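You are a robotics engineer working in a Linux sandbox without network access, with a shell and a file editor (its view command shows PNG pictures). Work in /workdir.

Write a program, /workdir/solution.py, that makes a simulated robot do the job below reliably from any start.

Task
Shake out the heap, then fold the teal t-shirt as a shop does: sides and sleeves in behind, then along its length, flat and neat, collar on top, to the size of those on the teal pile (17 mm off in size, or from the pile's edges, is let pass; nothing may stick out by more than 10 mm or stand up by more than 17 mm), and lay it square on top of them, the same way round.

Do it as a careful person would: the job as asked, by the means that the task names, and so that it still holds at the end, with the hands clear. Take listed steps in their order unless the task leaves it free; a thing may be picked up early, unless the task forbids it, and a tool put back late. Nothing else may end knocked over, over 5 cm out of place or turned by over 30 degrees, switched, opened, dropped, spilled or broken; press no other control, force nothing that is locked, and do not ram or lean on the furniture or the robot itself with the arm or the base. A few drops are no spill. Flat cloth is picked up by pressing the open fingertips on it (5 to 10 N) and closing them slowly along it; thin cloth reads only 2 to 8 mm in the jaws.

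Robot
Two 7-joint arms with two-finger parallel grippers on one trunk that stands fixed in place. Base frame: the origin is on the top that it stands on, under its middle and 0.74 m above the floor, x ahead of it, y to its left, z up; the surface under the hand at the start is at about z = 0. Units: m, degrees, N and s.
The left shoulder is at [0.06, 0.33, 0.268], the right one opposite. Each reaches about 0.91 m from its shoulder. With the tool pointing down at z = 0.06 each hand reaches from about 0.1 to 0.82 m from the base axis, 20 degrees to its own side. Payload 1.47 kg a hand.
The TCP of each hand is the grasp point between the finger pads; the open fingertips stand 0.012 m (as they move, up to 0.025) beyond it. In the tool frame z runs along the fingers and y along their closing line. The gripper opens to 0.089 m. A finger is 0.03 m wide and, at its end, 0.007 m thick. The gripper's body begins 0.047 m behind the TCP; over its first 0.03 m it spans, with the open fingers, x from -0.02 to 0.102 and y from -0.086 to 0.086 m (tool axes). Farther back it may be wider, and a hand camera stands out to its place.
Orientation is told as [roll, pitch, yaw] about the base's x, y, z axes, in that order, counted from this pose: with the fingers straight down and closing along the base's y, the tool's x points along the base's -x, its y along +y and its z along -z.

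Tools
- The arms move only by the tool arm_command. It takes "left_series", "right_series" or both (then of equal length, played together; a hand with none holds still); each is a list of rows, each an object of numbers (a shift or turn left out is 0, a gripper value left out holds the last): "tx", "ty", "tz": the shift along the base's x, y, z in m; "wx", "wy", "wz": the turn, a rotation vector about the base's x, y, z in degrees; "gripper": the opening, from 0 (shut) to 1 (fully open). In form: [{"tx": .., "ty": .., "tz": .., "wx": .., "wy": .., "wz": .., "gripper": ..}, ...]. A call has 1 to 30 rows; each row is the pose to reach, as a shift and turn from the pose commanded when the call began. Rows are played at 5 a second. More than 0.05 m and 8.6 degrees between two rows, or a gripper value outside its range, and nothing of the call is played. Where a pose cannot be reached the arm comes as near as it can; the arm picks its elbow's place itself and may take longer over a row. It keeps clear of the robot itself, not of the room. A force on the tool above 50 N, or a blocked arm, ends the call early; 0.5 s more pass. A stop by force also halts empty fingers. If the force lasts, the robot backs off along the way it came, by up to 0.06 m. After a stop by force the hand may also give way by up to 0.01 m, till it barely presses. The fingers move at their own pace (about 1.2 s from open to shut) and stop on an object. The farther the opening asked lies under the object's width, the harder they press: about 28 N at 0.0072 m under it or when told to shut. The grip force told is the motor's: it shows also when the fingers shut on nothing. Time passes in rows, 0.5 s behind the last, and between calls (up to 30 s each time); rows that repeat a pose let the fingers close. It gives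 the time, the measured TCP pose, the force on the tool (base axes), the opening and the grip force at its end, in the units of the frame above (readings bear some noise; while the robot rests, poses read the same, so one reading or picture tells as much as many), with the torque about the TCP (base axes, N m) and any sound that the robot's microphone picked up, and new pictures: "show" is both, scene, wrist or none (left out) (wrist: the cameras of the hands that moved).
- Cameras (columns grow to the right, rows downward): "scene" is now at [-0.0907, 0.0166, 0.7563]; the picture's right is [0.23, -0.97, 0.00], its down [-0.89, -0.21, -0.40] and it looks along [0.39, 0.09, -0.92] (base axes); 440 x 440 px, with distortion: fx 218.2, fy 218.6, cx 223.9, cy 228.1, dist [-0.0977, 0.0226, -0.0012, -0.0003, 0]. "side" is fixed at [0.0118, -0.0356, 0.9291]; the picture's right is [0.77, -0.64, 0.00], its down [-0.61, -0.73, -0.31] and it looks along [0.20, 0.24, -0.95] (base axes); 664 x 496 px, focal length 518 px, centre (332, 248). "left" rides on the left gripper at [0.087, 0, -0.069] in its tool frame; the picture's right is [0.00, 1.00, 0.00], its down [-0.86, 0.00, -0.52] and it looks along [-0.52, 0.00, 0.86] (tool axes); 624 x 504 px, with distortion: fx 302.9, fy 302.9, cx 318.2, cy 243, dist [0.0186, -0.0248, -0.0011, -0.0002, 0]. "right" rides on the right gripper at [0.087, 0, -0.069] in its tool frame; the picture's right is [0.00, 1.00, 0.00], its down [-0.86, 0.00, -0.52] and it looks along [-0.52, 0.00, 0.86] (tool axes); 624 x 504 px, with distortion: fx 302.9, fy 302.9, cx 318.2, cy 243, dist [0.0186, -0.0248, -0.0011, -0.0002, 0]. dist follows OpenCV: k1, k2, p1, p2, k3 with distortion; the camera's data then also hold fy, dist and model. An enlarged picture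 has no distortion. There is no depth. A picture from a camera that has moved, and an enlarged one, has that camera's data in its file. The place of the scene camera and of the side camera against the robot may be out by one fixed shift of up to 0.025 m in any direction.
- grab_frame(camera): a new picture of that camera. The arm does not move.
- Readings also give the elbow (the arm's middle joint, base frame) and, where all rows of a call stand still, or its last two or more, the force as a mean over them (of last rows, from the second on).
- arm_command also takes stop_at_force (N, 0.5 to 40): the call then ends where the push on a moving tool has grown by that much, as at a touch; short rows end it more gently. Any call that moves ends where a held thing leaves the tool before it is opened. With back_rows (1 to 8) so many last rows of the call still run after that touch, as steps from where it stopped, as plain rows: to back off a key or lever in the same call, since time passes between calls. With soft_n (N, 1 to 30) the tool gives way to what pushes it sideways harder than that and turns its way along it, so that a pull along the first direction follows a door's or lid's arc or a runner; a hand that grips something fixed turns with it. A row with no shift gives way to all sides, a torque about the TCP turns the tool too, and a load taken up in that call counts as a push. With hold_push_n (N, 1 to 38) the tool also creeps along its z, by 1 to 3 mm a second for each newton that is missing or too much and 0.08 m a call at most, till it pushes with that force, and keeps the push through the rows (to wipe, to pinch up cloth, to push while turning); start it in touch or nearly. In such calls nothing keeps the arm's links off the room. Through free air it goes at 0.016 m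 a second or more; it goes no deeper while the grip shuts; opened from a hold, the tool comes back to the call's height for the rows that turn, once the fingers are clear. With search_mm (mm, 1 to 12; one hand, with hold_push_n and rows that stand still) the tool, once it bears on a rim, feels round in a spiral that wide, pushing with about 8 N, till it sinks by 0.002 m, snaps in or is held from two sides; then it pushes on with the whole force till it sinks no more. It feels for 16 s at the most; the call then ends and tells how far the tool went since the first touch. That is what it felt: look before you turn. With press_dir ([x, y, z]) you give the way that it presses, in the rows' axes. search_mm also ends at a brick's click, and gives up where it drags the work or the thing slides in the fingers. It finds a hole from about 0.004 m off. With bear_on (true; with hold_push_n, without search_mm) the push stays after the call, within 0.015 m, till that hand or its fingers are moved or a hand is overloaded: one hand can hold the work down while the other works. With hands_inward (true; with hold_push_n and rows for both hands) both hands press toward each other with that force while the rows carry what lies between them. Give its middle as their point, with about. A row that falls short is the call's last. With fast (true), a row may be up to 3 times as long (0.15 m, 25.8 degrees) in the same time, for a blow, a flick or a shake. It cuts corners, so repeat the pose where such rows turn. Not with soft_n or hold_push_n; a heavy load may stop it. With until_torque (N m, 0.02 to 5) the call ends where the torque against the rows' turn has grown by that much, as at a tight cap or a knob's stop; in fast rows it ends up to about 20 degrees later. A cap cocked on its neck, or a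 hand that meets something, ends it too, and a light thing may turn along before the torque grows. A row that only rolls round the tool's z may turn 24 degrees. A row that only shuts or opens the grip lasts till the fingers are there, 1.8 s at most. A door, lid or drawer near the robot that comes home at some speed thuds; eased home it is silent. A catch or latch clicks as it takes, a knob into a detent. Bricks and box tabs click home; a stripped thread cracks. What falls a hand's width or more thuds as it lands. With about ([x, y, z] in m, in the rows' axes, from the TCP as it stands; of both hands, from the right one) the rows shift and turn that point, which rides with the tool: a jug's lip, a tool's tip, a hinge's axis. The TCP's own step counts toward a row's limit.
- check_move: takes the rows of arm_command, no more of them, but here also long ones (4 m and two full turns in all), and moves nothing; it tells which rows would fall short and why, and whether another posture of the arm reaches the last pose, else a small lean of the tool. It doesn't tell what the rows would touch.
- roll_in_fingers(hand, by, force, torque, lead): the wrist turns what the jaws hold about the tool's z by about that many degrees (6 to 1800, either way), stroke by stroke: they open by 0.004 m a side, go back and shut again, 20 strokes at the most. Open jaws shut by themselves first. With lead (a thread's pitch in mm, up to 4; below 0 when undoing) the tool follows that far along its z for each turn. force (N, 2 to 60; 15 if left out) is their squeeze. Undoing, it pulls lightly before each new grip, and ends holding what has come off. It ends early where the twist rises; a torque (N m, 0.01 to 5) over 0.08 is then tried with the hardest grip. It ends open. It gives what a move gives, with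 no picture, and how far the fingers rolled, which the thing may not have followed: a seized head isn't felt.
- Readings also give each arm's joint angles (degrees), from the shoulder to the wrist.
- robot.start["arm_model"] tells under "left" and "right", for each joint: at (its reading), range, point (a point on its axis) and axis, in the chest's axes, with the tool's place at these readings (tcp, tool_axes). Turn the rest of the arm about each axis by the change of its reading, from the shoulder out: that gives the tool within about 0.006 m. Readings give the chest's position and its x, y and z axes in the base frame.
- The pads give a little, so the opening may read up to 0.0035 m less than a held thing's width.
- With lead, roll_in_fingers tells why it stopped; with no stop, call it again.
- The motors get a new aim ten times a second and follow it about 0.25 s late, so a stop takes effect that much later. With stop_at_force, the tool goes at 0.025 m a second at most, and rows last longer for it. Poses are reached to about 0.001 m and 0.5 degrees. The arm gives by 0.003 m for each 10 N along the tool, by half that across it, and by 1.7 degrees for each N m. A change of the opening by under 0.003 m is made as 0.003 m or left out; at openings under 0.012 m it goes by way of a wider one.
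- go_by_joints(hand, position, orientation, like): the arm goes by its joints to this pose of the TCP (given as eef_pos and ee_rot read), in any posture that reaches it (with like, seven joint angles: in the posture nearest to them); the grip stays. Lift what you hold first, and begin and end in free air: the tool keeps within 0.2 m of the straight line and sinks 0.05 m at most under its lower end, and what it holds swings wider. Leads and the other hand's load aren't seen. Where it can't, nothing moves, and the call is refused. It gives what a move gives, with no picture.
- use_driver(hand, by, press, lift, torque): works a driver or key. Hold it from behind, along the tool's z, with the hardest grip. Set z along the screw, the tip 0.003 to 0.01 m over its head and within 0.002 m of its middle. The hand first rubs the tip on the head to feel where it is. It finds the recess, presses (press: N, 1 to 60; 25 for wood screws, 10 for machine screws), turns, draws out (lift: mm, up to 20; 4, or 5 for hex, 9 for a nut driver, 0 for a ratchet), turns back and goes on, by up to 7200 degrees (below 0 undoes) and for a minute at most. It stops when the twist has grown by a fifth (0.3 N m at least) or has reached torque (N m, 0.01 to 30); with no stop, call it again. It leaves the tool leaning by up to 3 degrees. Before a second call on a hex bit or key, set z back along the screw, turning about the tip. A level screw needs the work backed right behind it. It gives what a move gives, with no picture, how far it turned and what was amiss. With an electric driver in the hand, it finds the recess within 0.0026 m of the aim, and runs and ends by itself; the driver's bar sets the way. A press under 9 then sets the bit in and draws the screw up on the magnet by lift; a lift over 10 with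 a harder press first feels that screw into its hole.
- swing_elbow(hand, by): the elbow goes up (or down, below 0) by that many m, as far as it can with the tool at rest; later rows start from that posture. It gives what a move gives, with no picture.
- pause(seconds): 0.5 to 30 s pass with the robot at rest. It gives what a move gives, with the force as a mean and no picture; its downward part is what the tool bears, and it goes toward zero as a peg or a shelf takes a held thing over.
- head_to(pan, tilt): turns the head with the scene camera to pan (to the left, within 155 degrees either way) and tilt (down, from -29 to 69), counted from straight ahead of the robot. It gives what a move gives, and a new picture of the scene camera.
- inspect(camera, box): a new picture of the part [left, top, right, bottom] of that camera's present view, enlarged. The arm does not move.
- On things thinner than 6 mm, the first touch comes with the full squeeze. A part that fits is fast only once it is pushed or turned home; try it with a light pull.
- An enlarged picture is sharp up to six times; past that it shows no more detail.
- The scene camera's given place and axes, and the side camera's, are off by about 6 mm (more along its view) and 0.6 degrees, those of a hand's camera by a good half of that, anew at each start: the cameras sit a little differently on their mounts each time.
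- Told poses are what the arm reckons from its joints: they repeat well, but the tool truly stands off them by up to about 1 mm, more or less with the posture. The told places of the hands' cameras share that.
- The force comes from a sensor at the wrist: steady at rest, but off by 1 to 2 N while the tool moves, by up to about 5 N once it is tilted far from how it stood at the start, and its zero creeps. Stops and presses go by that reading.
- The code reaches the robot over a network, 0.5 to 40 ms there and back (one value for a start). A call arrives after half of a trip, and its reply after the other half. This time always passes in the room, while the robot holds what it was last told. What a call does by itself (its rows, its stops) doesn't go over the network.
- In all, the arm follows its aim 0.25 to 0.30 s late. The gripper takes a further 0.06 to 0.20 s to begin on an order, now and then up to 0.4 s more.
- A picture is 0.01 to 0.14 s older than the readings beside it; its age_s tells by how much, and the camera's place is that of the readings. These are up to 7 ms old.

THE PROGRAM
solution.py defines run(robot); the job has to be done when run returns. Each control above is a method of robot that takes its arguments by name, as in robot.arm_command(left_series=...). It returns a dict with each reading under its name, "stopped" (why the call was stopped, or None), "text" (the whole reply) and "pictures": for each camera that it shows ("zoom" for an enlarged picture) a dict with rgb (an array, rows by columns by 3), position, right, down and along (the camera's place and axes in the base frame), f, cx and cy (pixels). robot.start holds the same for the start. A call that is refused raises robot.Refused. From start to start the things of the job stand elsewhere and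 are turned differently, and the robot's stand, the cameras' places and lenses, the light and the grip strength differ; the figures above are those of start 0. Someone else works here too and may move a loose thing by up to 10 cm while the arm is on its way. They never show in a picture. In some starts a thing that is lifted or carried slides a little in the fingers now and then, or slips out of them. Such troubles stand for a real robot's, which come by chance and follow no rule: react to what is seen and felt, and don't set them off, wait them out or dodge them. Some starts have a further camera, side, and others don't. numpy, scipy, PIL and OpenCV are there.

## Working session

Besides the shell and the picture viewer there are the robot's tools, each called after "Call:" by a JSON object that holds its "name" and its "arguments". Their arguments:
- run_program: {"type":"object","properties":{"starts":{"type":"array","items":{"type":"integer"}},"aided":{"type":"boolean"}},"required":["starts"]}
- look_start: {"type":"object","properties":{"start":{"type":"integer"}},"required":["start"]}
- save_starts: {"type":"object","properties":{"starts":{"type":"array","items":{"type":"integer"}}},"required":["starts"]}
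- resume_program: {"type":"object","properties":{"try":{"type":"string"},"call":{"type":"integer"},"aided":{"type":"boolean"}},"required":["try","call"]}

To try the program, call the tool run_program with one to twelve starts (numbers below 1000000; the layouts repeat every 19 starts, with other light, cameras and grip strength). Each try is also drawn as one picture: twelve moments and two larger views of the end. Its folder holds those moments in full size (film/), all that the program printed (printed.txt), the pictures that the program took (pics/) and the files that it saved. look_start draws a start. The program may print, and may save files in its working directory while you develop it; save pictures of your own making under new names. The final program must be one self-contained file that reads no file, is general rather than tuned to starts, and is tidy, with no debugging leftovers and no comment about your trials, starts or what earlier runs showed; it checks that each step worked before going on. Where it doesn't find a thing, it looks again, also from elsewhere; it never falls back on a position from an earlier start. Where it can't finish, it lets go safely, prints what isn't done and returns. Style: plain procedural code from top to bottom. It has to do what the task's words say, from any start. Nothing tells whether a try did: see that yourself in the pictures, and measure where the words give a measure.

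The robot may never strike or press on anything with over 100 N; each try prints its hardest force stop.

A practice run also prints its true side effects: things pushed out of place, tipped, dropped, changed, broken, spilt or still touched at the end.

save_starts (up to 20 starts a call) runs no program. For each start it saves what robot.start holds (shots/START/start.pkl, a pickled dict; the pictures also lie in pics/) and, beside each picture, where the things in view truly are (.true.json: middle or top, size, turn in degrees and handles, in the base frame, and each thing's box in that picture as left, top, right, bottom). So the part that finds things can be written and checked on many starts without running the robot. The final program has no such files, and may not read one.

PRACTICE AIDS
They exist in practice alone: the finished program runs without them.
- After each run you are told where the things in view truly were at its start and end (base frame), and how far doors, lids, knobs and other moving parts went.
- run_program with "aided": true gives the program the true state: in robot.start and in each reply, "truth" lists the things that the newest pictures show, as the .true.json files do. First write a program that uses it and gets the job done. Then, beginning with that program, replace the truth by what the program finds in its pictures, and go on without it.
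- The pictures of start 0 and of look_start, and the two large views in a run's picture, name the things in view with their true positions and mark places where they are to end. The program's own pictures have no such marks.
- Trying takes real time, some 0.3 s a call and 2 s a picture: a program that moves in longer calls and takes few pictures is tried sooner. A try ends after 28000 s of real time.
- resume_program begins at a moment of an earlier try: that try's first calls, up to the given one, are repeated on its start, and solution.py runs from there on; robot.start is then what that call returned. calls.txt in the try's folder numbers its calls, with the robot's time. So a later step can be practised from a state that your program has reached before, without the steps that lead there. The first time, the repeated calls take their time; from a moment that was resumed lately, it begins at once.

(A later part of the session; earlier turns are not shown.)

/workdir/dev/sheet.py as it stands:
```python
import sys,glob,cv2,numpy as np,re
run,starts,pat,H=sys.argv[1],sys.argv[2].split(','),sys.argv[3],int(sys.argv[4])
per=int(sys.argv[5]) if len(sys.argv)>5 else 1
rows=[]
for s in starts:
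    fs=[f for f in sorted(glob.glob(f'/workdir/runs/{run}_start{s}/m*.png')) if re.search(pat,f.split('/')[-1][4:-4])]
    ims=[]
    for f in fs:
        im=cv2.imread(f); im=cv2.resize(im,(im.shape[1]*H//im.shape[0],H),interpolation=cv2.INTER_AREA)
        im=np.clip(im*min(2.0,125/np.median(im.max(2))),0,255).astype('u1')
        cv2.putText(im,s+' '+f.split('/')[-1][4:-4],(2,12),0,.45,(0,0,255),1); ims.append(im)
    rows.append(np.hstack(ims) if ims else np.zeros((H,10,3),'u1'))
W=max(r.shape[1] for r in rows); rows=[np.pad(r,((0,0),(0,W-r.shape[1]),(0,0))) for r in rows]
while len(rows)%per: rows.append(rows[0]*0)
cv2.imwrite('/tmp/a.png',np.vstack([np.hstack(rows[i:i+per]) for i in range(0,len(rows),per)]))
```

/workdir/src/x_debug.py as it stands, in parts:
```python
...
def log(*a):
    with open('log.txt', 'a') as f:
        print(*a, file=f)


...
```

Call:
{"name": "run_program", "arguments": {"starts": [38,39,41,42,43,45,46,48,51,52], "aided": true}}

```text
start 38: the program ran to its end; ended at 317 s after 143 calls; force stops 0; side effects: none; picture: runs/036_start38/film.png
truly, at the start (base frame, m): teal t-shirt middle [0.169, 0.057, 0.032], its own corners (two of the hem, then the upper outer ends) [[0.165, 0.136, 0.001], [0.174, 0.064, 0.001], [0.071, 0.008, 0.001], [0.246, 0.112, 0.001]], the middle of its top edge [0.147, -0.027, 0.005], 20% lying open
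truly, at the end (base frame, m): teal t-shirt middle [0.127, 0.528, 0.055], its own corners (two of the hem, then the upper outer ends) [[0.21, 0.562, 0.045], [0.199, 0.5, 0.049], [0.132, 0.485, 0.055], [0.141, 0.53, 0.049]], the middle of its top edge [0.25, 0.503, 0.036], 29% lying open; folded teal t-shirt middle [0.131, 0.527, 0.031], turned -88.0 degrees; folded teal t-shirt middle [0.135, 0.521, 0.01], turned -95.0 degrees; duster middle [0.281, 0.764, 0.018], its own corners [[0.375, 0.816, 0.005], [0.372, 0.729, 0.01], [0.19, 0.757, 0.001], [0.243, 0.85, 0.001]], 25% lying open

start 39: the program ran to its end; ended at 273 s after 119 calls; force stops 0; side effects: none; picture: runs/036_start39/film.png
truly, at the start (base frame, m): teal t-shirt middle [0.485, 0.274, 0.032], its own corners (two of the hem, then the upper outer ends) [[0.538, 0.333, 0.001], [0.493, 0.276, 0.001], [0.381, 0.309, 0.001], [0.578, 0.259, 0.001]], the middle of its top edge [0.41, 0.231, 0.005], 20% lying open; folded teal t-shirt middle [0.264, -0.012, 0.031], turned 64.0 degrees; folded teal t-shirt middle [0.25, -0.012, 0.01], turned 61.0 degrees
truly, at the end (base frame, m): teal t-shirt middle [0.27, -0.011, 0.055], its own corners (two of the hem, then the upper outer ends) [[0.154, -0.043, 0.046], [0.213, 0.038, 0.048], [0.266, 0.037, 0.059], [0.264, -0.028, 0.052]], the middle of its top edge [0.168, 0.056, 0.043], 28% lying open; folded teal t-shirt middle [0.264, -0.012, 0.031], turned 64.0 degrees; folded teal t-shirt middle [0.25, -0.012, 0.01], turned 61.0 degrees

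start 41: the program ran to its end; ended at 354 s after 154 calls; force stops 0; side effects: none; picture: runs/036_start41/film.png
truly, at the start (base frame, m): teal t-shirt middle [0.151, 0.063, 0.032], its own corners (two of the hem, then the upper outer ends) [[0.155, -0.016, 0.001], [0.146, 0.056, 0.001], [0.249, 0.112, 0.001], [0.074, 0.008, 0.001]], the middle of its top edge [0.173, 0.147, 0.005], 20% lying open
truly, at the end (base frame, m): teal t-shirt middle [0.077, 0.492, 0.055], its own corners (two of the hem, then the upper outer ends) [[0.157, 0.514, 0.045], [0.133, 0.456, 0.055], [0.103, 0.457, 0.059], [0.111, 0.545, 0.055]], the middle of its top edge [0.203, 0.483, 0.042], 28% lying open; duster middle [0.281, 0.764, 0.018], its own corners [[0.375, 0.816, 0.005], [0.372, 0.729, 0.01], [0.19, 0.757, 0.001], [0.243, 0.85, 0.001]], 25% lying open; folded teal t-shirt middle [0.088, 0.493, 0.031], turned -93.0 degrees; folded teal t-shirt middle [0.094, 0.478, 0.01], turned -99.0 degrees

start 42: the program ran to its end; ended at 263 s after 118 calls; force stops 0; side effects: none; picture: runs/036_start42/film.png
truly, at the start (base frame, m): teal t-shirt middle [0.476, 0.292, 0.032], its own corners (two of the hem, then the upper outer ends) [[0.424, 0.232, 0.001], [0.468, 0.29, 0.001], [0.581, 0.257, 0.001], [0.383, 0.307, 0.001]], the middle of its top edge [0.551, 0.335, 0.005], 20% lying open; folded teal t-shirt middle [0.273, -0.025, 0.031], turned 55.0 degrees; folded teal t-shirt middle [0.257, -0.026, 0.01], turned 52.0 degrees
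truly, at the end (base frame, m): teal t-shirt middle [0.273, -0.032, 0.054], its own corners (two of the hem, then the upper outer ends) [[0.21, -0.016, 0.048], [0.227, 0.047, 0.045], [0.258, -0.015, 0.065], [0.257, -0.055, 0.056]], the middle of its top edge [0.17, 0.035, 0.038], 28% lying open; folded teal t-shirt middle [0.273, -0.025, 0.031], turned 55.0 degrees; folded teal t-shirt middle [0.257, -0.026, 0.01], turned 52.0 degrees

start 43: the program ran to its end; ended at 321 s after 168 calls; force stops 0; side effects: none; picture: runs/036_start43/film.png
truly, at the start (base frame, m): teal t-shirt middle [0.169, 0.057, 0.032], its own corners (two of the hem, then the upper outer ends) [[0.165, 0.136, 0.001], [0.174, 0.064, 0.001], [0.071, 0.008, 0.001], [0.246, 0.112, 0.001]], the middle of its top edge [0.147, -0.027, 0.005], 20% lying open; folded teal t-shirt middle [0.05, 0.512, 0.031], turned -90.0 degrees
truly, at the end (base frame, m): teal t-shirt middle [0.428, 0.12, 0.039], its own corners (two of the hem, then the upper outer ends) [[0.467, 0.145, 0.005], [0.418, 0.165, 0.001], [0.395, 0.114, 0.001], [0.413, 0.146, 0.03]], the middle of its top edge [0.402, 0.095, 0.014], 17% lying open; duster middle [0.281, 0.764, 0.018], its own corners [[0.375, 0.816, 0.005], [0.372, 0.729, 0.01], [0.19, 0.757, 0.001], [0.243, 0.85, 0.001]], 25% lying open; folded teal t-shirt middle [0.049, 0.512, 0.031], turned -90.0 degrees; folded teal t-shirt middle [0.059, 0.515, 0.01], turned -93.0 degrees

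start 45: the program ran to its end; ended at 322 s after 158 calls; force stops 0; side effects: none; picture: runs/036_start45/film.png
truly, at the start (base frame, m): teal t-shirt middle [0.485, 0.274, 0.032], its own corners (two of the hem, then the upper outer ends) [[0.538, 0.333, 0.001], [0.493, 0.276, 0.001], [0.381, 0.309, 0.001], [0.578, 0.259, 0.001]], the middle of its top edge [0.41, 0.231, 0.005], 20% lying open; folded teal t-shirt middle [0.219, -0.092, 0.031], turned 65.0 degrees; folded teal t-shirt middle [0.206, -0.093, 0.01], turned 62.0 degrees
truly, at the end (base frame, m): teal t-shirt middle [0.441, 0.222, 0.008], its own corners (two of the hem, then the upper outer ends) [[0.223, 0.19, 0.026], [0.237, 0.268, 0.016], [0.518, 0.238, 0.015], [0.555, 0.225, 0.022]], the middle of its top edge [0.634, 0.2, 0.002], 51% lying open; folded teal t-shirt middle [0.219, -0.092, 0.031], turned 65.0 degrees; folded teal t-shirt middle [0.206, -0.093, 0.01], turned 62.0 degrees

start 46: the program ran to its end; ended at 262 s after 115 calls; force stops 0; side effects: none; picture: runs/036_start46/film.png
truly, at the start (base frame, m): teal t-shirt middle [0.485, 0.274, 0.032], its own corners (two of the hem, then the upper outer ends) [[0.538, 0.333, 0.001], [0.493, 0.276, 0.001], [0.381, 0.309, 0.001], [0.578, 0.259, 0.001]], the middle of its top edge [0.41, 0.231, 0.005], 20% lying open; folded teal t-shirt middle [0.258, -0.039, 0.031], turned 30.0 degrees; folded teal t-shirt middle [0.251, -0.032, 0.01], turned 27.0 degrees
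truly, at the end (base frame, m): teal t-shirt middle [0.259, -0.044, 0.054], its own corners (two of the hem, then the upper outer ends) [[0.176, 0.002, 0.049], [0.24, 0.026, 0.051], [0.287, -0.006, 0.058], [0.231, -0.052, 0.053]], the middle of its top edge [0.217, 0.072, 0.043], 28% lying open; folded teal t-shirt middle [0.258, -0.039, 0.031], turned 30.0 degrees; folded teal t-shirt middle [0.251, -0.032, 0.01], turned 27.0 degrees

start 48: the program ran to its end; ended at 580 s after 277 calls; force stops 0; side effects: tee pile was pushed out of place; picture: runs/036_start48/film.png
truly, at the start (base frame, m): teal t-shirt middle [0.151, 0.063, 0.032], its own corners (two of the hem, then the upper outer ends) [[0.155, -0.016, 0.001], [0.146, 0.056, 0.001], [0.249, 0.112, 0.001], [0.074, 0.008, 0.001]], the middle of its top edge [0.173, 0.147, 0.005], 20% lying open; folded teal t-shirt middle [0.139, 0.527, 0.031], turned -96.0 degrees; folded teal t-shirt middle [0.149, 0.524, 0.01], turned -98.0 degrees
truly, at the end (base frame, m): teal t-shirt middle [0.202, 0.472, 0.054], its own corners (two of the hem, then the upper outer ends) [[0.289, 0.425, 0.05], [0.175, 0.407, 0.05], [0.171, 0.426, 0.055], [0.249, 0.466, 0.054]], the middle of its top edge [0.25, 0.359, 0.025], 29% lying open; folded teal t-shirt middle [0.201, 0.471, 0.031], turned -159.0 degrees; folded teal t-shirt middle [0.205, 0.466, 0.01], turned -159.0 degrees; duster middle [0.281, 0.764, 0.018], its own corners [[0.374, 0.816, 0.005], [0.371, 0.729, 0.01], [0.189, 0.758, 0.001], [0.242, 0.85, 0.001]], 25% lying open

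start 51: the program ran to its end; ended at 224 s after 108 calls; force stops 0; side effects: none; picture: runs/036_start51/film.png
truly, at the start (base frame, m): teal t-shirt middle [0.151, 0.063, 0.032], its own corners (two of the hem, then the upper outer ends) [[0.155, -0.016, 0.001], [0.146, 0.056, 0.001], [0.249, 0.112, 0.001], [0.074, 0.008, 0.001]], the middle of its top edge [0.173, 0.147, 0.005], 20% lying open; folded teal t-shirt middle [0.101, 0.552, 0.031], turned -75.0 degrees; duster middle [0.281, 0.764, 0.018], its own corners [[0.375, 0.816, 0.005], [0.372, 0.729, 0.01], [0.19, 0.757, 0.001], [0.243, 0.85, 0.001]], 25% lying open
truly, at the end (base frame, m): teal t-shirt middle [0.529, 0.046, 0.025], its own corners (two of the hem, then the upper outer ends) [[0.484, 0.08, 0.01], [0.41, 0.027, 0.002], [0.583, -0.016, 0.045], [0.556, 0.086, 0.029]], the middle of its top edge [0.609, -0.014, 0.025], 27% lying open; folded teal t-shirt middle [0.101, 0.552, 0.031], turned -75.0 degrees; duster middle [0.281, 0.764, 0.018], its own corners [[0.375, 0.816, 0.005], [0.372, 0.729, 0.01], [0.19, 0.757, 0.001], [0.243, 0.85, 0.001]], 25% lying open; folded teal t-shirt middle [0.111, 0.564, 0.01], turned -78.0 degrees

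start 52: the program ran to its end; ended at 343 s after 156 calls; force stops 0; side effects: none; picture: runs/036_start52/film.png
truly, at the start (base frame, m): teal t-shirt middle [0.151, 0.063, 0.032], its own corners (two of the hem, then the upper outer ends) [[0.155, -0.016, 0.001], [0.146, 0.056, 0.001], [0.249, 0.112, 0.001], [0.074, 0.008, 0.001]], the middle of its top edge [0.173, 0.147, 0.005], 20% lying open; folded teal t-shirt middle [0.134, 0.551, 0.031], turned -94.0 degrees
truly, at the end (base frame, m): teal t-shirt middle [0.122, 0.529, 0.053], its own corners (two of the hem, then the upper outer ends) [[0.209, 0.571, 0.049], [0.195, 0.483, 0.046], [0.121, 0.51, 0.053], [0.163, 0.588, 0.05]], the middle of its top edge [0.248, 0.522, 0.034], 30% lying open; folded teal t-shirt middle [0.128, 0.528, 0.031], turned -92.0 degrees; folded teal t-shirt middle [0.135, 0.529, 0.01], turned -94.0 degrees; duster middle [0.281, 0.764, 0.018], its own corners [[0.374, 0.816, 0.005], [0.371, 0.729, 0.01], [0.189, 0.758, 0.001], [0.242, 0.85, 0.001]], 25% lying open
```

```bash
cd /workdir; cat > dev/brief.sh <<'E'
#!/bin/sh
# brief.sh RUN [regex]
for k in runs/$1_start*; do echo "--- $k"; grep -E "${2:-^(!!|laid: over|TRUE|packet|astray|push|tuck|strip|Trace|  File|[A-Za-z]*Error|   >>)}" $k/log.txt | cut -c1-${3:-170}; done
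E
sh dev/brief.sh 036; python3 dev/sheet.py 036 38,39,41,42,46,48,52 'rpiled|^packet' 170 1
```

```text
--- runs/036_start38
strip widths [0.164 0.172 0.174 0.176 0.178 0.178] middles [-0.003  0.001  0.002  0.005  0.005  0.004] length 0.43 all 0.181 -2.5
packet 0.206 0.188 fill 0.94 -178.8
push left 0.023 [0.433 0.348] 0 [0.055, 0.654, -0.009, 120.834, 5.125, -8.587] 183.3
laid: over [-0.011  0.004  0.009  0.006] top 0.05 257.3
TRUE  mid [-1. -0.] [[-95, -83], [112, -97], [115, 74], [-91, 89]] top 0.081 pile seen off [1. 4.] 0.8
tuck left 0.009 [0.494, 0.252, 0.044, -13.155, 0.0, 0.0]
laid: over [-0.012  0.003  0.     0.006] top 0.048 268.9
TRUE  mid [1. 1.] [[-92, -85], [113, -86], [115, 76], [-91, 89]] top 0.082 pile seen off [1. 4.] 0.8
laid: over [-0.01   0.004  0.002  0.006] top 0.04 296.1
TRUE  mid [2. 1.] [[-96, -84], [113, -91], [117, 81], [-93, 87]] top 0.074 pile seen off [1. 4.] 0.8
astray 0.357 [ 0.298 -0.197] 1
push left 0.006 [0.133 0.548] 0 [0.56, 0.285, -0.009, -13.155, -9.738, 2.276] 296.1
astray 0.029 [ 0.005 -0.026] 7
TRUE final mid [-4.  1.] [[-107, -77], [99, -102], [119, 71], [-92, 94]] top 0.075 pile seen off [ 7. -5.] -9.0
--- runs/036_start39
strip widths [0.164 0.175 0.172 0.172 0.171 0.173] middles [0.001 0.006 0.007 0.008 0.006 0.005] length 0.419 all 0.179 1.8
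packet 0.21 0.185 fill 0.917 -19.3
laid: over [-0.006  0.016  0.005  0.001] top 0.045 187.9
TRUE  mid [-7.  0.] [[-93, 90], [-102, -83], [103, -91], [103, 84]] top 0.08 pile seen off [1. 2.] 0.7
tuck left 0.016 [0.194, -0.061, 0.044, -25.317, 0.0, 0.0]
tuck left 0.005 [0.262, 0.08, 0.044, -25.317, 0.0, 0.0]
laid: over [-0.006 -0.003  0.004  0.001] top 0.048 206.4
TRUE  mid [-7. -2.] [[-90, 89], [-103, -84], [100, -94], [106, 68]] top 0.084 pile seen off [1. 2.] 0.7
laid: over [-0.006 -0.003  0.007  0.004] top 0.041 232.1
TRUE  mid [-5. -3.] [[-90, 89], [-104, -84], [107, -95], [110, 69]] top 0.075 pile seen off [1. 2.] 0.7
laid: over [-0.006 -0.002  0.006  0.004] top 0.041 254.4
TRUE  mid [-5. -3.] [[-92, 90], [-103, -85], [107, -95], [101, 80]] top 0.075 pile seen off [1. 2.] 0.7
laid: over [-0.006 -0.002  0.007  0.004] top 0.039 267.7
TRUE  mid [-5. -4.] [[-91, 89], [-103, -85], [109, -95], [103, 79]] top 0.075 pile seen off [1. 2.] 0.7
astray 0.0 [0. 0.] 0
TRUE final mid [-5. -4.] [[-91, 89], [-103, -85], [109, -95], [103, 79]] top 0.075 pile seen off [1. 2.] 0.7
--- runs/036_start41
strip widths [0.162 0.174 0.174 0.17  0.172 0.172] middles [ 0.002  0.002  0.002  0.002  0.001 -0.   ] length 0.432 all 0.177 0.2
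packet 0.214 0.178 fill 0.913 -178.9
push left 0.003 [0.469 0.268] -40 [-0.007, 0.599, -0.009, 130.902, 6.548, -7.558] 213.8
push right 0.013 [0.467 0.32 ] 40 [0.275, 0.203, -0.009, 10.848, 9.821, 1.882] 248.2
   >> 295.5 stopped in row 7 (left hand): the arm was blocked (arm near the other arm); the commanded pose is now the measured one [([0.1211, 0.3711, 0.556], [0.4188, 0.4
!! Halt an arm was stopped
laid: over [-0.004  0.004  0.005  0.004] top 0.045 307.3
TRUE  mid [-7. -0.] [[-104, -81], [112, -80], [108, 86], [-94, 90]] top 0.081 pile seen off [-2.  2.] 0.6
laid: over [-0.002 -0.     0.007  0.003] top 0.036 331.8
TRUE  mid [-8. -1.] [[-107, -82], [114, -82], [108, 87], [-101, 87]] top 0.073 pile seen off [-2.  2.] 0.6
astray 0.421 [ 0.374 -0.187] -29
push left 0.006 [0.089 0.508] 30 [0.576, 0.237, -0.009, -33.356, -8.353, 5.498] 331.8
astray 0.022 [-0.001 -0.022] 1
TRUE final mid [-11.  -2.] [[-112, -83], [111, -84], [107, 84], [-104, 87]] top 0.073 pile seen off [ 0. -7.] -0.2
--- runs/036_start42
strip widths [0.152 0.17  0.167 0.164 0.164 0.164] middles [0.002 0.002 0.004 0.003 0.003 0.001] length 0.42 all 0.173 1.5
packet 0.213 0.175 fill 0.917 -19.7
laid: over [-0.007  0.001 -0.004  0.004] top 0.05 232.0
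TRUE  mid [-4.  6.] [[-99, 88], [-92, -80], [112, -77], [108, 86]] top 0.086 pile seen off [-1.  4.] 0.3
laid: over [-0.004  0.001 -0.002  0.003] top 0.041 257.1
TRUE  mid [-4.  6.] [[-104, 89], [-92, -80], [113, -78], [110, 88]] top 0.078 pile seen off [-1.  4.] 0.3
astray 0.0 [0. 0.] 0
TRUE final mid [-4.  6.] [[-104, 89], [-92, -80], [113, -78], [110, 88]] top 0.078 pile seen off [-1.  4.] 0.3
--- runs/036_start43
strip widths [0.184 0.186 0.186 0.184 0.188 0.194] middles [-0.005  0.001  0.003  0.004  0.001  0.   ] length 0.428 all 0.198 -1.5
packet 0.222 0.199 fill 0.867 -179.7
!! Halt the way is not free
packet 0.138 0.23 fill 0.644 -179.2
!! Spoilt the folded shirt is not of the pile's size
!! Halt the fingers did not get hold of the cloth
   >> 308.4 stopped in row 4 (right hand): the held thing left the tool; the commanded pose is now the measured one [([0.0851, 0.376, 0.561], [0.4515, 0.1615, 0.3591]), (
!! Slip [{'left': array([ 0.45888302,  0.16629832,  0.33      , 50.89689752,  0.        
--- runs/036_start45
!! Spoilt the shirt does not lie open
!! Spoilt the hem does not lie open
!! Spoilt the shirt lies face up
strip widths [0.151 0.172 0.178 0.175 0.176 0.174] middles [-0.007  0.005  0.008  0.008  0.006  0.004] length 0.428 all 0.182 2.0
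!! Spoilt the hem is out of reach
--- runs/036_start46
strip widths [0.169 0.178 0.179 0.18  0.186 0.187] middles [-0.006  0.001  0.004  0.004  0.003  0.002] length 0.429 all 0.189 -2.2
packet 0.207 0.188 fill 0.935 -24.0
laid: over [-0.007  0.012  0.006  0.001] top 0.05 203.3
TRUE  mid [-6.  2.] [[-94, -92], [114, -87], [94, 97], [-95, 88]] top 0.082 pile seen off [-3.  4.] 0.3
tuck left 0.012 [0.158, -0.029, 0.043, -59.742, -12.597, 21.594]
tuck left 0.006 [0.307, 0.038, 0.043, -59.742, 0.0, 0.0]
laid: over [-0.007 -0.001  0.004  0.002] top 0.051 223.6
TRUE  mid [-5.  1.] [[-93, -93], [113, -87], [94, 79], [-94, 88]] top 0.084 pile seen off [-3.  4.] 0.3
laid: over [-0.005  0.     0.004  0.005] top 0.04 255.6
TRUE  mid [-5.  2.] [[-94, -92], [118, -87], [100, 82], [-97, 87]] top 0.074 pile seen off [-3.  4.] 0.3
astray 0.0 [0. 0.] 0
TRUE final mid [-5.  2.] [[-94, -92], [118, -87], [100, 82], [-97, 87]] top 0.074 pile seen off [-3.  4.] 0.3
--- runs/036_start48
strip widths [0.18  0.184 0.18  0.176 0.178 0.174] middles [ 0.001  0.002  0.003 -0.    -0.002 -0.004] length 0.43 all 0.186 1.8
packet 0.216 0.186 fill 0.909 -177.8
push left 0.016 [0.461 0.308] -30 [0.045, 0.621, -0.009, 130.073, 6.438, -7.652] 207.9
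laid: over [-0.007  0.009  0.003  0.006] top 0.043 274.9
TRUE  mid [-3.  4.] [[-94, -87], [121, -75], [110, 101], [-95, 88]] top 0.082 pile seen off [1. 3.] 0.7
tuck left 0.009 [0.531, 0.366, 0.045, -32.271, 0.0, 0.0]
laid: over [-0.008  0.002  0.003  0.007] top 0.045 286.3
TRUE  mid [-2.  3.] [[-94, -88], [121, -76], [106, 96], [-94, 87]] top 0.083 pile seen off [1. 3.] 0.7
laid: over [-0.005  0.001  0.004  0.005] top 0.036 316.0
TRUE  mid [-2.  2.] [[-95, -88], [127, -74], [111, 96], [-97, 89]] top 0.077 pile seen off [1. 3.] 0.7
astray 0.386 [ 0.319 -0.214] -27
push left 0.014 [0.141 0.528] 30 [0.566, 0.218, -0.009, -32.271, -8.455, 5.339] 316.0
astray 0.257 [ 0.005 -0.017] -171
push left 0.011 [0.241 0.448] -50 [0.035, 0.59, -0.009, 139.193, 7.569, -6.535] 334.1
astray 0.262 [ 0.111 -0.073] 150
push left 0.008 [0.181 0.488] -10 [0.377, 0.386, -0.009, -34.638, -8.228, 5.684] 351.8
astray 0.219 [ 0.043 -0.043] 140
push right 0.007 [0.161 0.508] -10 [0.267, 0.368, -0.009, -44.484, -7.134, 7.007] 368.9
!! Halt the pile is not back in its place
astray 0.207 [ 0.015 -0.023] 137
push left 0.034 [0.201 0.448] -20 [0.076, 0.623, -0.009, 132.147, 6.71, -7.414] 393.8
astray 0.208 [ 0.06  -0.075] 123
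push right 0.009 [0.181 0.508] 0 [0.252, 0.322, -0.009, -61.971, -4.699, 8.827] 409.8
astray 0.197 [ 0.028 -0.021] 129
push left 0.025 [0.181 0.488] -10 [0.119, 0.643, -0.009, 124.295, 5.635, -8.261] 428.8
astray 0.194 [ 0.041 -0.033] 124
push left 0.025 [0.201 0.468] -10 [0.124, 0.623, -0.009, 119.456, 4.918, -8.707] 443.3
!! Halt the pile is not back in its place
astray 0.196 [ 0.061 -0.054] 119
push left 0.03 [0.201 0.468] 0 [0.241, 0.6, -0.009, 68.944, -3.593, -9.332] 462.9
astray 0.196 [ 0.061 -0.054] 119
push left 0.032 [0.201 0.468] 0 [0.241, 0.6, -0.009, 69.004, -3.583, -9.336] 477.4
astray 0.196 [ 0.061 -0.055] 119
push left 0.032 [0.201 0.468] 0 [0.241, 0.6, -0.009, 69.025, -3.58, -9.337] 490.4
astray 0.196 [ 0.061 -0.055] 119
push left 0.034 [0.201 0.468] 0 [0.241, 0.599, -0.009, 69.023, -3.58, -9.337] 503.6
!! Halt the pile is not back in its place
astray 0.196 [ 0.06  -0.055] 119
push left 0.026 [0.201 0.468] 0 [0.24, 0.599, -0.009, 68.973, -3.588, -9.334] 520.7
astray 0.196 [ 0.06  -0.055] 119
push left 0.028 [0.201 0.468] 0 [0.241, 0.599, -0.009, 69.029, -3.579, -9.338] 533.5
astray 0.196 [ 0.061 -0.055] 119
push left 0.03 [0.201 0.468] 0 [0.241, 0.6, -0.009, 68.979, -3.587, -9.334] 546.5
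astray 0.196 [ 0.06  -0.055] 119
push left 0.027 [0.201 0.468] 0 [0.24, 0.599, -0.009, 69.024, -3.58, -9.337] 559.5
!! Halt the pile is not back in its place
TRUE final mid [-1.  1.] [[-96, -88], [127, -73], [115, 95], [-89, 86]] top 0.083 pile seen off [-2.  1.] -177.0
--- runs/036_start51
   >> 132.8 stopped in row 19 (right hand): the held thing left the tool; the commanded pose is now the measured one [([-0.056, 0.4159, 0.528], [0.1959, 0.1442, 0.4703]),
!! Slip [{'left': array([  0.1975    ,   0.14302903,   0.44625   , -90.        ,
!! Spoilt the hem does not lie open
   >> 177.2 stopped in row 20 (left hand): the held thing left the tool; the commanded pose is now the measured one [([0.2469, 0.2142, 0.4679], [0.5902, 0.0054, 0.0904]),
!! Slip [{'left': array([ 5.90000000e-01,  1.17798064e-15,  5.00000000e-02, -3.19081069e
   >> 214.1 stopped in row 15 (right hand): the held thing left the tool; the commanded pose is now the measured one [([0.2249, 0.242, 0.499], [0.5875, 0.0313, 0.1803]), 
!! Slip [{'left': array([  0.58753767,   0.03128689,   0.16      , -21.05016637,
--- runs/036_start52
strip widths [0.174 0.184 0.182 0.174 0.171 0.162] middles [-0.002  0.001  0.002  0.004  0.003  0.004] length 0.432 all 0.186 -0.2
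packet 0.213 0.189 fill 0.906 -179.0
push left 0.025 [0.471 0.293] -30 [0.035, 0.638, -0.009, 131.453, 6.62, -7.495] 215.0
laid: over [-0.008  0.     0.004  0.006] top 0.04 298.7
TRUE  mid [-5.  1.] [[-102, -92], [115, -82], [120, 76], [-98, 84]] top 0.077 pile seen off [-2.  6.] 0.4
laid: over [-0.006  0.001  0.004  0.007] top 0.036 322.0
TRUE  mid [-5.  1.] [[-106, -92], [114, -84], [122, 75], [-94, 92]] top 0.071 pile seen off [-2.  6.] 0.4
astray 0.426 [ 0.339 -0.256] -25
push left 0.005 [0.131 0.553] 20 [0.575, 0.205, -0.009, -28.596, -5.268, 2.872] 322.0
astray 0.024 [ 0.003 -0.024] 1
TRUE final mid [-6.  1.] [[-106, -93], [107, -87], [121, 76], [-95, 92]] top 0.071 pile seen off [6. 1.] -1.0
```

View /tmp/a.png

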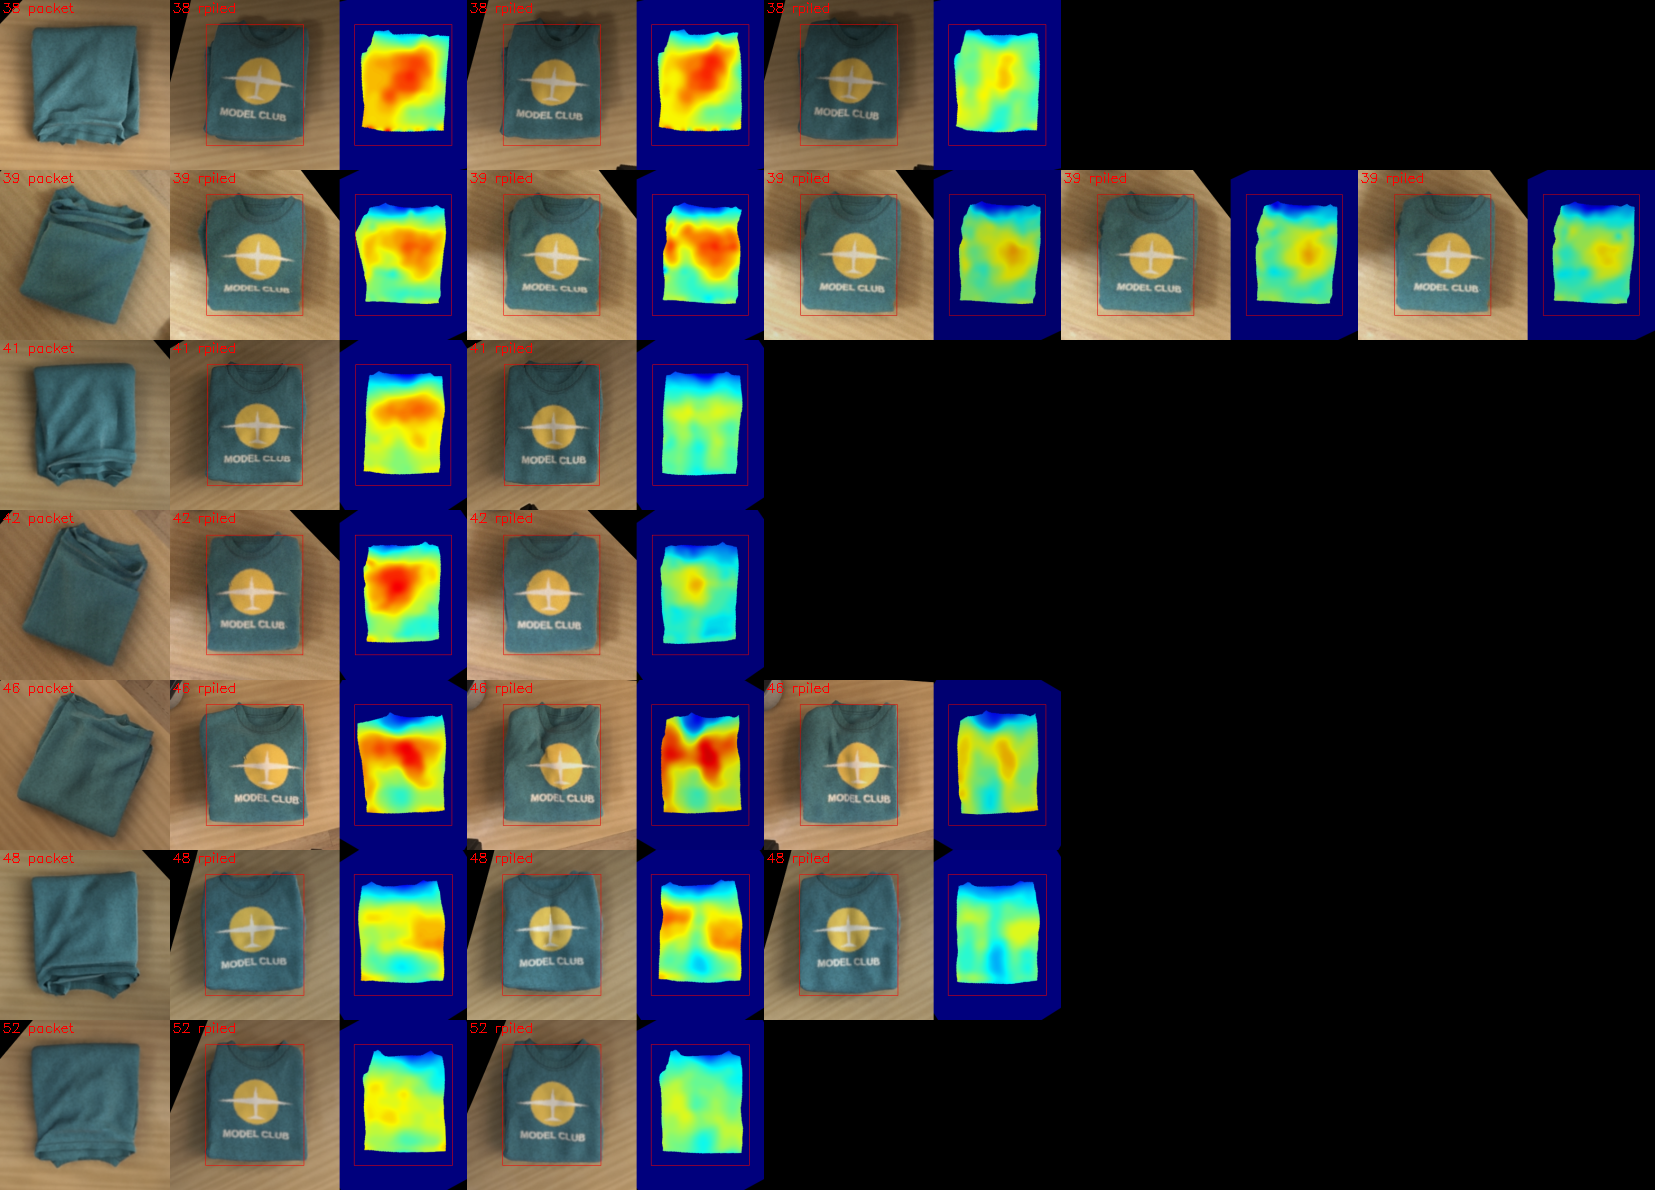

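```bash
cd /workdir; for s in 43 51; do echo ---- $s; grep -vE "truth|press|mount|edge|elbow" runs/036_start$s/log.txt | cut -c1-230; done; python3 dev/sheet.py 036 43,45,51 'heap|dragged|hang|turned|first|open|side|strip|packet' 140 1
```

```text
---- 43
shirt [array([0.18, 0.07]), array([-0.  ,  0.54])] [np.False_, np.False_]
clutter 45 [0.25 0.74] [0.3  0.81]
clutter 69 [0.19 0.72] [0.31 0.79]
pile {'centre': [0.048, 0.514], 'up': [1.0, 0.011], 'length': 0.223, 'width': 0.192, 'top': 0.04} 0.6
relief pile median 0.034 p95 0.041 p99.5 0.064
gauged {'centre': [0.049, 0.511], 'up': [1.0, 0.01], 'length': 0.228, 'width': 0.196, 'top': 0.034} 0.6
work place [0.39 0.  ] -180 -0.096
== spread 22.8
both ends: room -0.234 {'left': [0.07, 0.01, 0.0, 28.74, -35.07, -19.23], 'right': [0.25, 0.12, 0.0, 33.67, 0.0, 0.0]}
draw left [0.493 0.267] 0.025 3
pinched t 44.1 | l [0.242, 0.114, 0.031] F3.7 gap 0.006 q[19, -8, 29, 163, 30, 28, 53]
pinched t 60.4 | r [0.322, 0.087, 0.028] F5.2 gap 0.004 q[41, 23, 16, 123, -11, 34, 19]
stretch 0.215 2.6
lettering 0.74
laid t 75.3 | l [0.281, 0.211, 0.034] F8.9 gap 0.004 q[5, -11, 24, 164, 8, 35, 99] | r [0.278, -0.214, 0.031] F1.8 gap 0.0036 q[24, -10, 4, 165, 1, 34, -62]
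== lay_by_hem 77.6
hem 0.298 [[0.533, 0.192], [0.537, -0.106]] area 0.092
hem room 0.025 {'left': [0.519, 0.172, 0.002, 90.769, 0.0, 0.0], 'right': [0.522, -0.086, 0.002, 90.769, 0.0, 0.0]}
pinched t 96.5 | l [0.519, 0.172, 0.027] F4.5 gap 0.0024 q[23, 22, -4, 125, 3, 33, 107] | r [0.523, -0.085, 0.028] F5.0 gap 0.0044 q[15, 28, 13, 116, -9, 36, -56]
laid t 105.1 | l [0.59, 0.137, 0.03] F0.7 gap 0.0024 q[22, 33, -2, 105, 2, 41, 108] | r [0.59, -0.137, 0.03] F0.5 gap 0.004 q[9, 33, 11, 105, -9, 41, -63]
== check_open 107.4
open -180 [0.6   0.001] width 0.32 lengths [0.41 0.4 ] 0.424 sleeves [ 0.186 -0.206] area 0.1357
neck 0.014
== fold_first_side 111.2
side [0.089 0.097] [0.069 0.068 0.067 0.061 0.064 0.081 0.071] other [0.16  0.164 0.198]
turn over: room 0.025 {'left': ([0.286, -0.183, 0.001, 1.826, 0.0, 0.0], [0.282, -0.03, 0.026, 1.826, 0.0, 0.0]), 'right': ([0.587, -0.152, 0.001, 1.826, 0.0, 0.0], [0.583, -0.032, 0.016, 1.826, 0.0, 0.0])}
pinched t 122.9 | l [0.288, -0.184, 0.032] F7.9 gap 0.0028 q[49, 34, 18, 105, -15, 42, 78] | r [0.589, -0.15, 0.027] F6.5 gap 0.0028 q[-2, 35, 23, 107, -20, 41, 30]
over t 126.1 | l [0.282, -0.046, 0.043] F0.6 gap 0.0024 q[39, 13, 19, 135, -8, 31, 68] | r [0.584, -0.049, 0.033] F1.0 gap 0.0028 q[8, 40, 23, 96, -20, 47, 39]
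side [0.089 0.097] [ 0.011  0.01   0.007  0.003 -0.001 -0.    -0.001] other [0.15  0.158 0.187]
== fold_second_side 132.3
side [0.079 0.098] [0.071 0.07  0.07  0.068 0.108 0.089 0.062] other [0.1   0.096 0.096]
turn over: room 0.025 {'right': ([0.307, 0.193, 0.001, 1.826, 0.0, 0.0], [0.313, -0.018, 0.026, 1.826, 0.0, 0.0]), 'left': ([0.596, 0.144, 0.001, 1.826, 0.0, 0.0], [0.6, 0.021, 0.016, 1.826, 9.995, 0.319])}
pinched t 142.5 | r [0.308, 0.194, 0.028] F7.0 gap 0.0028 q[34, 42, 34, 99, -31, 47, 83] | l [0.597, 0.142, 0.027] F6.4 gap 0.0024 q[18, 34, 1, 104, -1, 40, 21]
over t 145.6 | r [0.313, -0.002, 0.043] F0.4 gap 0.0028 q[7, 13, 43, 140, -18, 31, 64] | l [0.61, 0.037, 0.035] F0.6 gap 0.0024 q[30, 38, -1, 99, -7, 34, 37]
side [0.079 0.098] [ 0.015  0.012  0.008  0.003 -0.     0.003  0.008] other [0.088 0.092 0.09 ]
== fold_length 150.6
strip widths [0.184 0.186 0.186 0.184 0.188 0.194] middles [-0.005  0.001  0.003  0.004  0.001  0.   ] length 0.428 all 0.198 -1.5
turn over: room 0.01 {'right': ([0.612, -0.072, 0.001, -89.674, -6.0, -0.034], [0.214, -0.074, 0.018, -89.674, 0.0, 0.0]), 'left': ([0.617, 0.08, 0.001, 90.326, -6.0, -0.034], [0.206, 0.078, 0.018, 90.326, 0.0, 0.0])}
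pinched t 160.7 | r [0.611, -0.07, 0.029] F7.2 gap 0.004 q[12, 45, 16, 85, -11, 56, 120] | l [0.617, 0.078, 0.029] F8.5 gap 0.0032 q[26, 44, -3, 84, 6, 55, 109]
over t 165.7 | r [0.231, -0.073, 0.041] F1.4 gap 0.004 q[19, -8, 39, 161, 12, 25, 136] | l [0.224, 0.078, 0.041] F1.5 gap 0.0032 q[43, -8, 14, 163, 5, 24, 143]
== fetch_pile 168.1
packet 0.222 0.199 fill 0.867 -179.7
pile {'centre': [0.048, 0.51], 'up': [1.0, 0.01], 'length': 0.228, 'width': 0.192, 'top': 0.034} 0.6
relief pile median 0.034 p95 0.041 p99.5 0.072
gauged {'centre': [0.049, 0.51], 'up': [1.0, 0.011], 'length': 0.228, 'width': 0.192, 'top': 0.034} 0.6
== carry 186.6
carry -0.267 {'left': ([0.395, 0.061, 0.001, 90.326, 0.0, 0.0], [-0.057, 0.577, 0.066, 90.633, 24.998, 0.276]), 'right': ([0.396, -0.071, 0.001, 90.326, -0.142, 25.0], [-0.056, 0.439, 0.066, 90.633, 24.722, 25.275])}
pinched t 197.5 | l [0.399, 0.059, 0.034] F9.6 gap 0.0064 q[-95, -19, 135, 135, 26, 32, 109] | r [0.398, -0.066, 0.035] F10.6 gap 0.0068 q[42, 11, -7, 142, 64, 24, -115]
      tight 210.3 [array([ 0.012, -0.03 ]), array([ 0.012, -0.03 ])]
!! Halt the way is not free
      tight 210.3 [array([ 0.012, -0.002]), array([ 0.012, -0.002])]
== fetch_pile 224.7
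packet 0.138 0.23 fill 0.644 -179.2
!! Spoilt the folded shirt is not of the pile's size
== spread 239.8
both ends: room 0.025 {'right': [0.21, 0.35, 0.0, 119.08, -14.58, 26.22], 'left': [0.21, 0.57, 0.0, 87.88, -0.37, -9.99]}
pinched t 253.4 | r [0.204, 0.356, 0.029] F7.7 gap 0.0 q[50, 53, 29, 89, 0, 22, -54] | l [0.211, 0.557, 0.04] F5.4 gap 0.0084 q[-161, 62, 92, 155, -64, 68, 75]
pinched t 260.4 | r [0.207, 0.362, 0.031] F6.1 gap 0.0 q[50, 53, 29, 87, 0, 23, -53]
pinched t 268.6 | r [0.208, 0.367, 0.032] F8.0 gap 0.0 q[52, 53, 28, 86, 2, 22, -54]
!! Halt the fingers did not get hold of the cloth
== spread 278.7
both ends: room 0.025 {'left': [0.21, 0.56, 0.0, 90.51, 0.09, -10.0], 'right': [0.22, 0.37, 0.0, 98.83, -3.07, 19.76]}
pinched t 299.6 | l [0.209, 0.548, 0.036] F7.8 gap 0.0092 q[-162, 67, 92, 157, -68, 71, 80] | r [0.226, 0.379, 0.033] F3.7 gap 0.0036 q[57, 56, 24, 76, -19, 32, -15]
stretch 0.14 8.0
lettering 0.04
change hands: room 0.016 ('left', 'right') {'left': [0.59, 0.0, 0.01, -31.91, 0.0, -0.0], 'right': [0.19, 0.0, 0.01, 68.5, 0.0, 0.0]} 307.0
   >> 308.4 stopped in row 4 (right hand): the held thing left the tool; the commanded pose is now the measured one [([0.0851, 0.376, 0.561], [0.4515, 0.1615, 0.3591]), ([-0.0039, -0.33, 0.5589], [0.328, -0.171, 0.3609])]
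!! Slip [{'left': array([ 0.45888302,  0.16629832,  0.33      , 50.89689752,  0.        
end t 320.6 | l [0.377, 0.512, 0.225] F0.2 gap 0.0888 q[-166, 31, 141, 141, -22, 60, 19] | r [0.424, -0.349, 0.225] F0.0 gap 0.0888 q[-13, -24, 9, 141, 4, 57, -3]
---- 51
shirt [array([0.16, 0.08]), array([0.05, 0.59])] [np.False_, np.False_]
clutter 32 [0.23 0.77] [0.29 0.81]
pile {'centre': [0.102, 0.556], 'up': [0.963, 0.271], 'length': 0.231, 'width': 0.184, 'top': 0.04} 15.7
relief pile median 0.032 p95 0.038 p99.5 0.039
gauged {'centre': [0.1, 0.555], 'up': [0.963, 0.269], 'length': 0.237, 'width': 0.187, 'top': 0.032} 15.6
work place [0.39 0.  ] -180 -0.096
== spread 19.3
both ends: room -0.241 {'left': [0.06, -0.0, 0.0, 34.21, -33.08, -22.49], 'right': [0.25, 0.11, 0.0, 27.02, 0.0, 0.0]}
draw left [0.49  0.254] 0.025 3
pinched t 41.9 | l [0.252, 0.112, 0.029] F6.5 gap 0.0048 q[4, -9, 49, 164, 19, 22, 62]
pinched t 60.7 | r [0.1, 0.076, 0.03] F5.0 gap 0.0041 q[49, 19, 28, 131, 9, 43, 45]
stretch 0.26 1.8
lettering 0.08
change hands: room 0.016 ('left', 'right') {'left': [0.59, 0.0, 0.01, -31.91, 0.0, -0.0], 'right': [0.19, 0.0, 0.01, 68.5, 0.0, 0.0]} 72.0
both ends: room 0.025 {'right': [0.59, 0.01, 0.0, 1.72, 0.0, 0.0], 'left': [0.19, 0.01, 0.0, -1.9, 0.0, 0.0]}
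pinched t 96.7 | r [0.589, 0.012, 0.03] F5.2 gap 0.0048 q[19, 45, 16, 86, -15, 50, 40] | l [0.192, 0.01, 0.031] F4.4 gap 0.0041 q[29, 2, 37, 154, -3, 24, 68]
stretch 0.23 1.6
lettering 0.74
laid t 110.8 | l [0.279, 0.229, 0.033] F5.9 gap 0.0031 q[35, -10, -10, 165, -3, 36, -64] | r [0.279, -0.227, 0.032] F1.6 gap 0.0041 q[10, -10, 15, 164, 4, 37, 100]
== lay_by_hem 113.0
hem 0.31 [[0.515, 0.158], [0.521, -0.152]] area 0.0864
hem room 0.025 {'left': [0.501, 0.138, 0.002, -88.891, 0.0, 0.0], 'right': [0.506, -0.132, 0.002, 91.109, 0.0, 0.0]}
pinched t 128.5 | l [0.502, 0.138, 0.028] F5.6 gap 0.0041 q[32, 21, -8, 126, 5, 32, -69] | r [0.507, -0.132, 0.027] F5.1 gap 0.006 q[30, 22, -7, 124, 5, 32, -70]
   >> 132.8 stopped in row 19 (right hand): the held thing left the tool; the commanded pose is now the measured one [([-0.056, 0.4159, 0.528], [0.1959, 0.1442, 0.4703]), ([0.0201, -0.3499, 0.5619], [0.1959, -0.1482, 0.4759])]
!! Slip [{'left': array([  0.1975    ,   0.14302903,   0.44625   , -90.        ,
       
== lay_by_hem 141.6
hem 0.065 [[0.241, 0.157], [0.267, 0.097]] area 0.0216
!! Spoilt the hem does not lie open
== spread 144.6
both ends: room 0.025 {'right': [0.25, 0.1, 0.0, -10.4, -29.51, 5.42], 'left': [0.13, 0.19, 0.0, -81.03, -6.24, 39.51]}
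pinched t 161.5 | r [0.254, 0.105, 0.035] F6.1 gap 0.0065 q[39, 28, 17, 115, 24, 52, 48] | l [0.128, 0.186, 0.03] F5.4 gap 0.0041 q[32, 1, 38, 157, -7, 60, -2]
stretch 0.17 3.6
lettering 0.03
change hands: room 0.016 ('left', 'right') {'left': [0.59, 0.0, 0.01, -31.91, 0.0, -0.0], 'right': [0.19, 0.0, 0.01, 68.5, 0.0, 0.0]} 172.3
   >> 177.2 stopped in row 20 (left hand): the held thing left the tool; the commanded pose is now the measured one [([0.2469, 0.2142, 0.4679], [0.5902, 0.0054, 0.0904]), ([0.0553, -0.318, 0.5652], [0.1894, -0.0067, 0.0916])]
!! Slip [{'left': array([ 5.90000000e-01,  1.17798064e-15,  5.00000000e-02, -3.19081069e
== spread 184.3
both ends: room 0.025 {'right': [0.11, -0.08, 0.0, 14.26, -38.77, -9.85], 'left': [0.28, 0.02, 0.0, 18.72, -28.41, -9.63]}
pinched t 200.7 | r [0.113, -0.079, 0.031] F3.3 gap 0.0041 q[31, 8, 25, 149, 27, 56, 21] | l [0.276, 0.024, 0.032] F3.6 gap 0.0043 q[34, 15, 8, 135, 32, 49, 35]
stretch 0.18 1.8
lettering 0.02
change hands: room 0.016 ('left', 'right') {'left': [0.59, 0.0, 0.01, -31.91, 0.0, -0.0], 'right': [0.19, 0.0, 0.01, 68.5, 0.0, 0.0]} 210.3
   >> 214.1 stopped in row 15 (right hand): the held thing left the tool; the commanded pose is now the measured one [([0.2249, 0.242, 0.499], [0.5875, 0.0313, 0.1803]), ([-0.0011, -0.3378, 0.5589], [0.1894, -0.0403, 0.1837])]
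!! Slip [{'left': array([  0.58753767,   0.03128689,   0.16      , -21.05016637,
       
end t 224.0 | l [0.376, 0.513, 0.226] F0.1 gap 0.0888 q[-7, -25, -20, 141, -10, 58, 8] | r [0.425, -0.348, 0.226] F0.0 gap 0.0883 q[-2, -23, 0, 141, 0, 57, 0]
```

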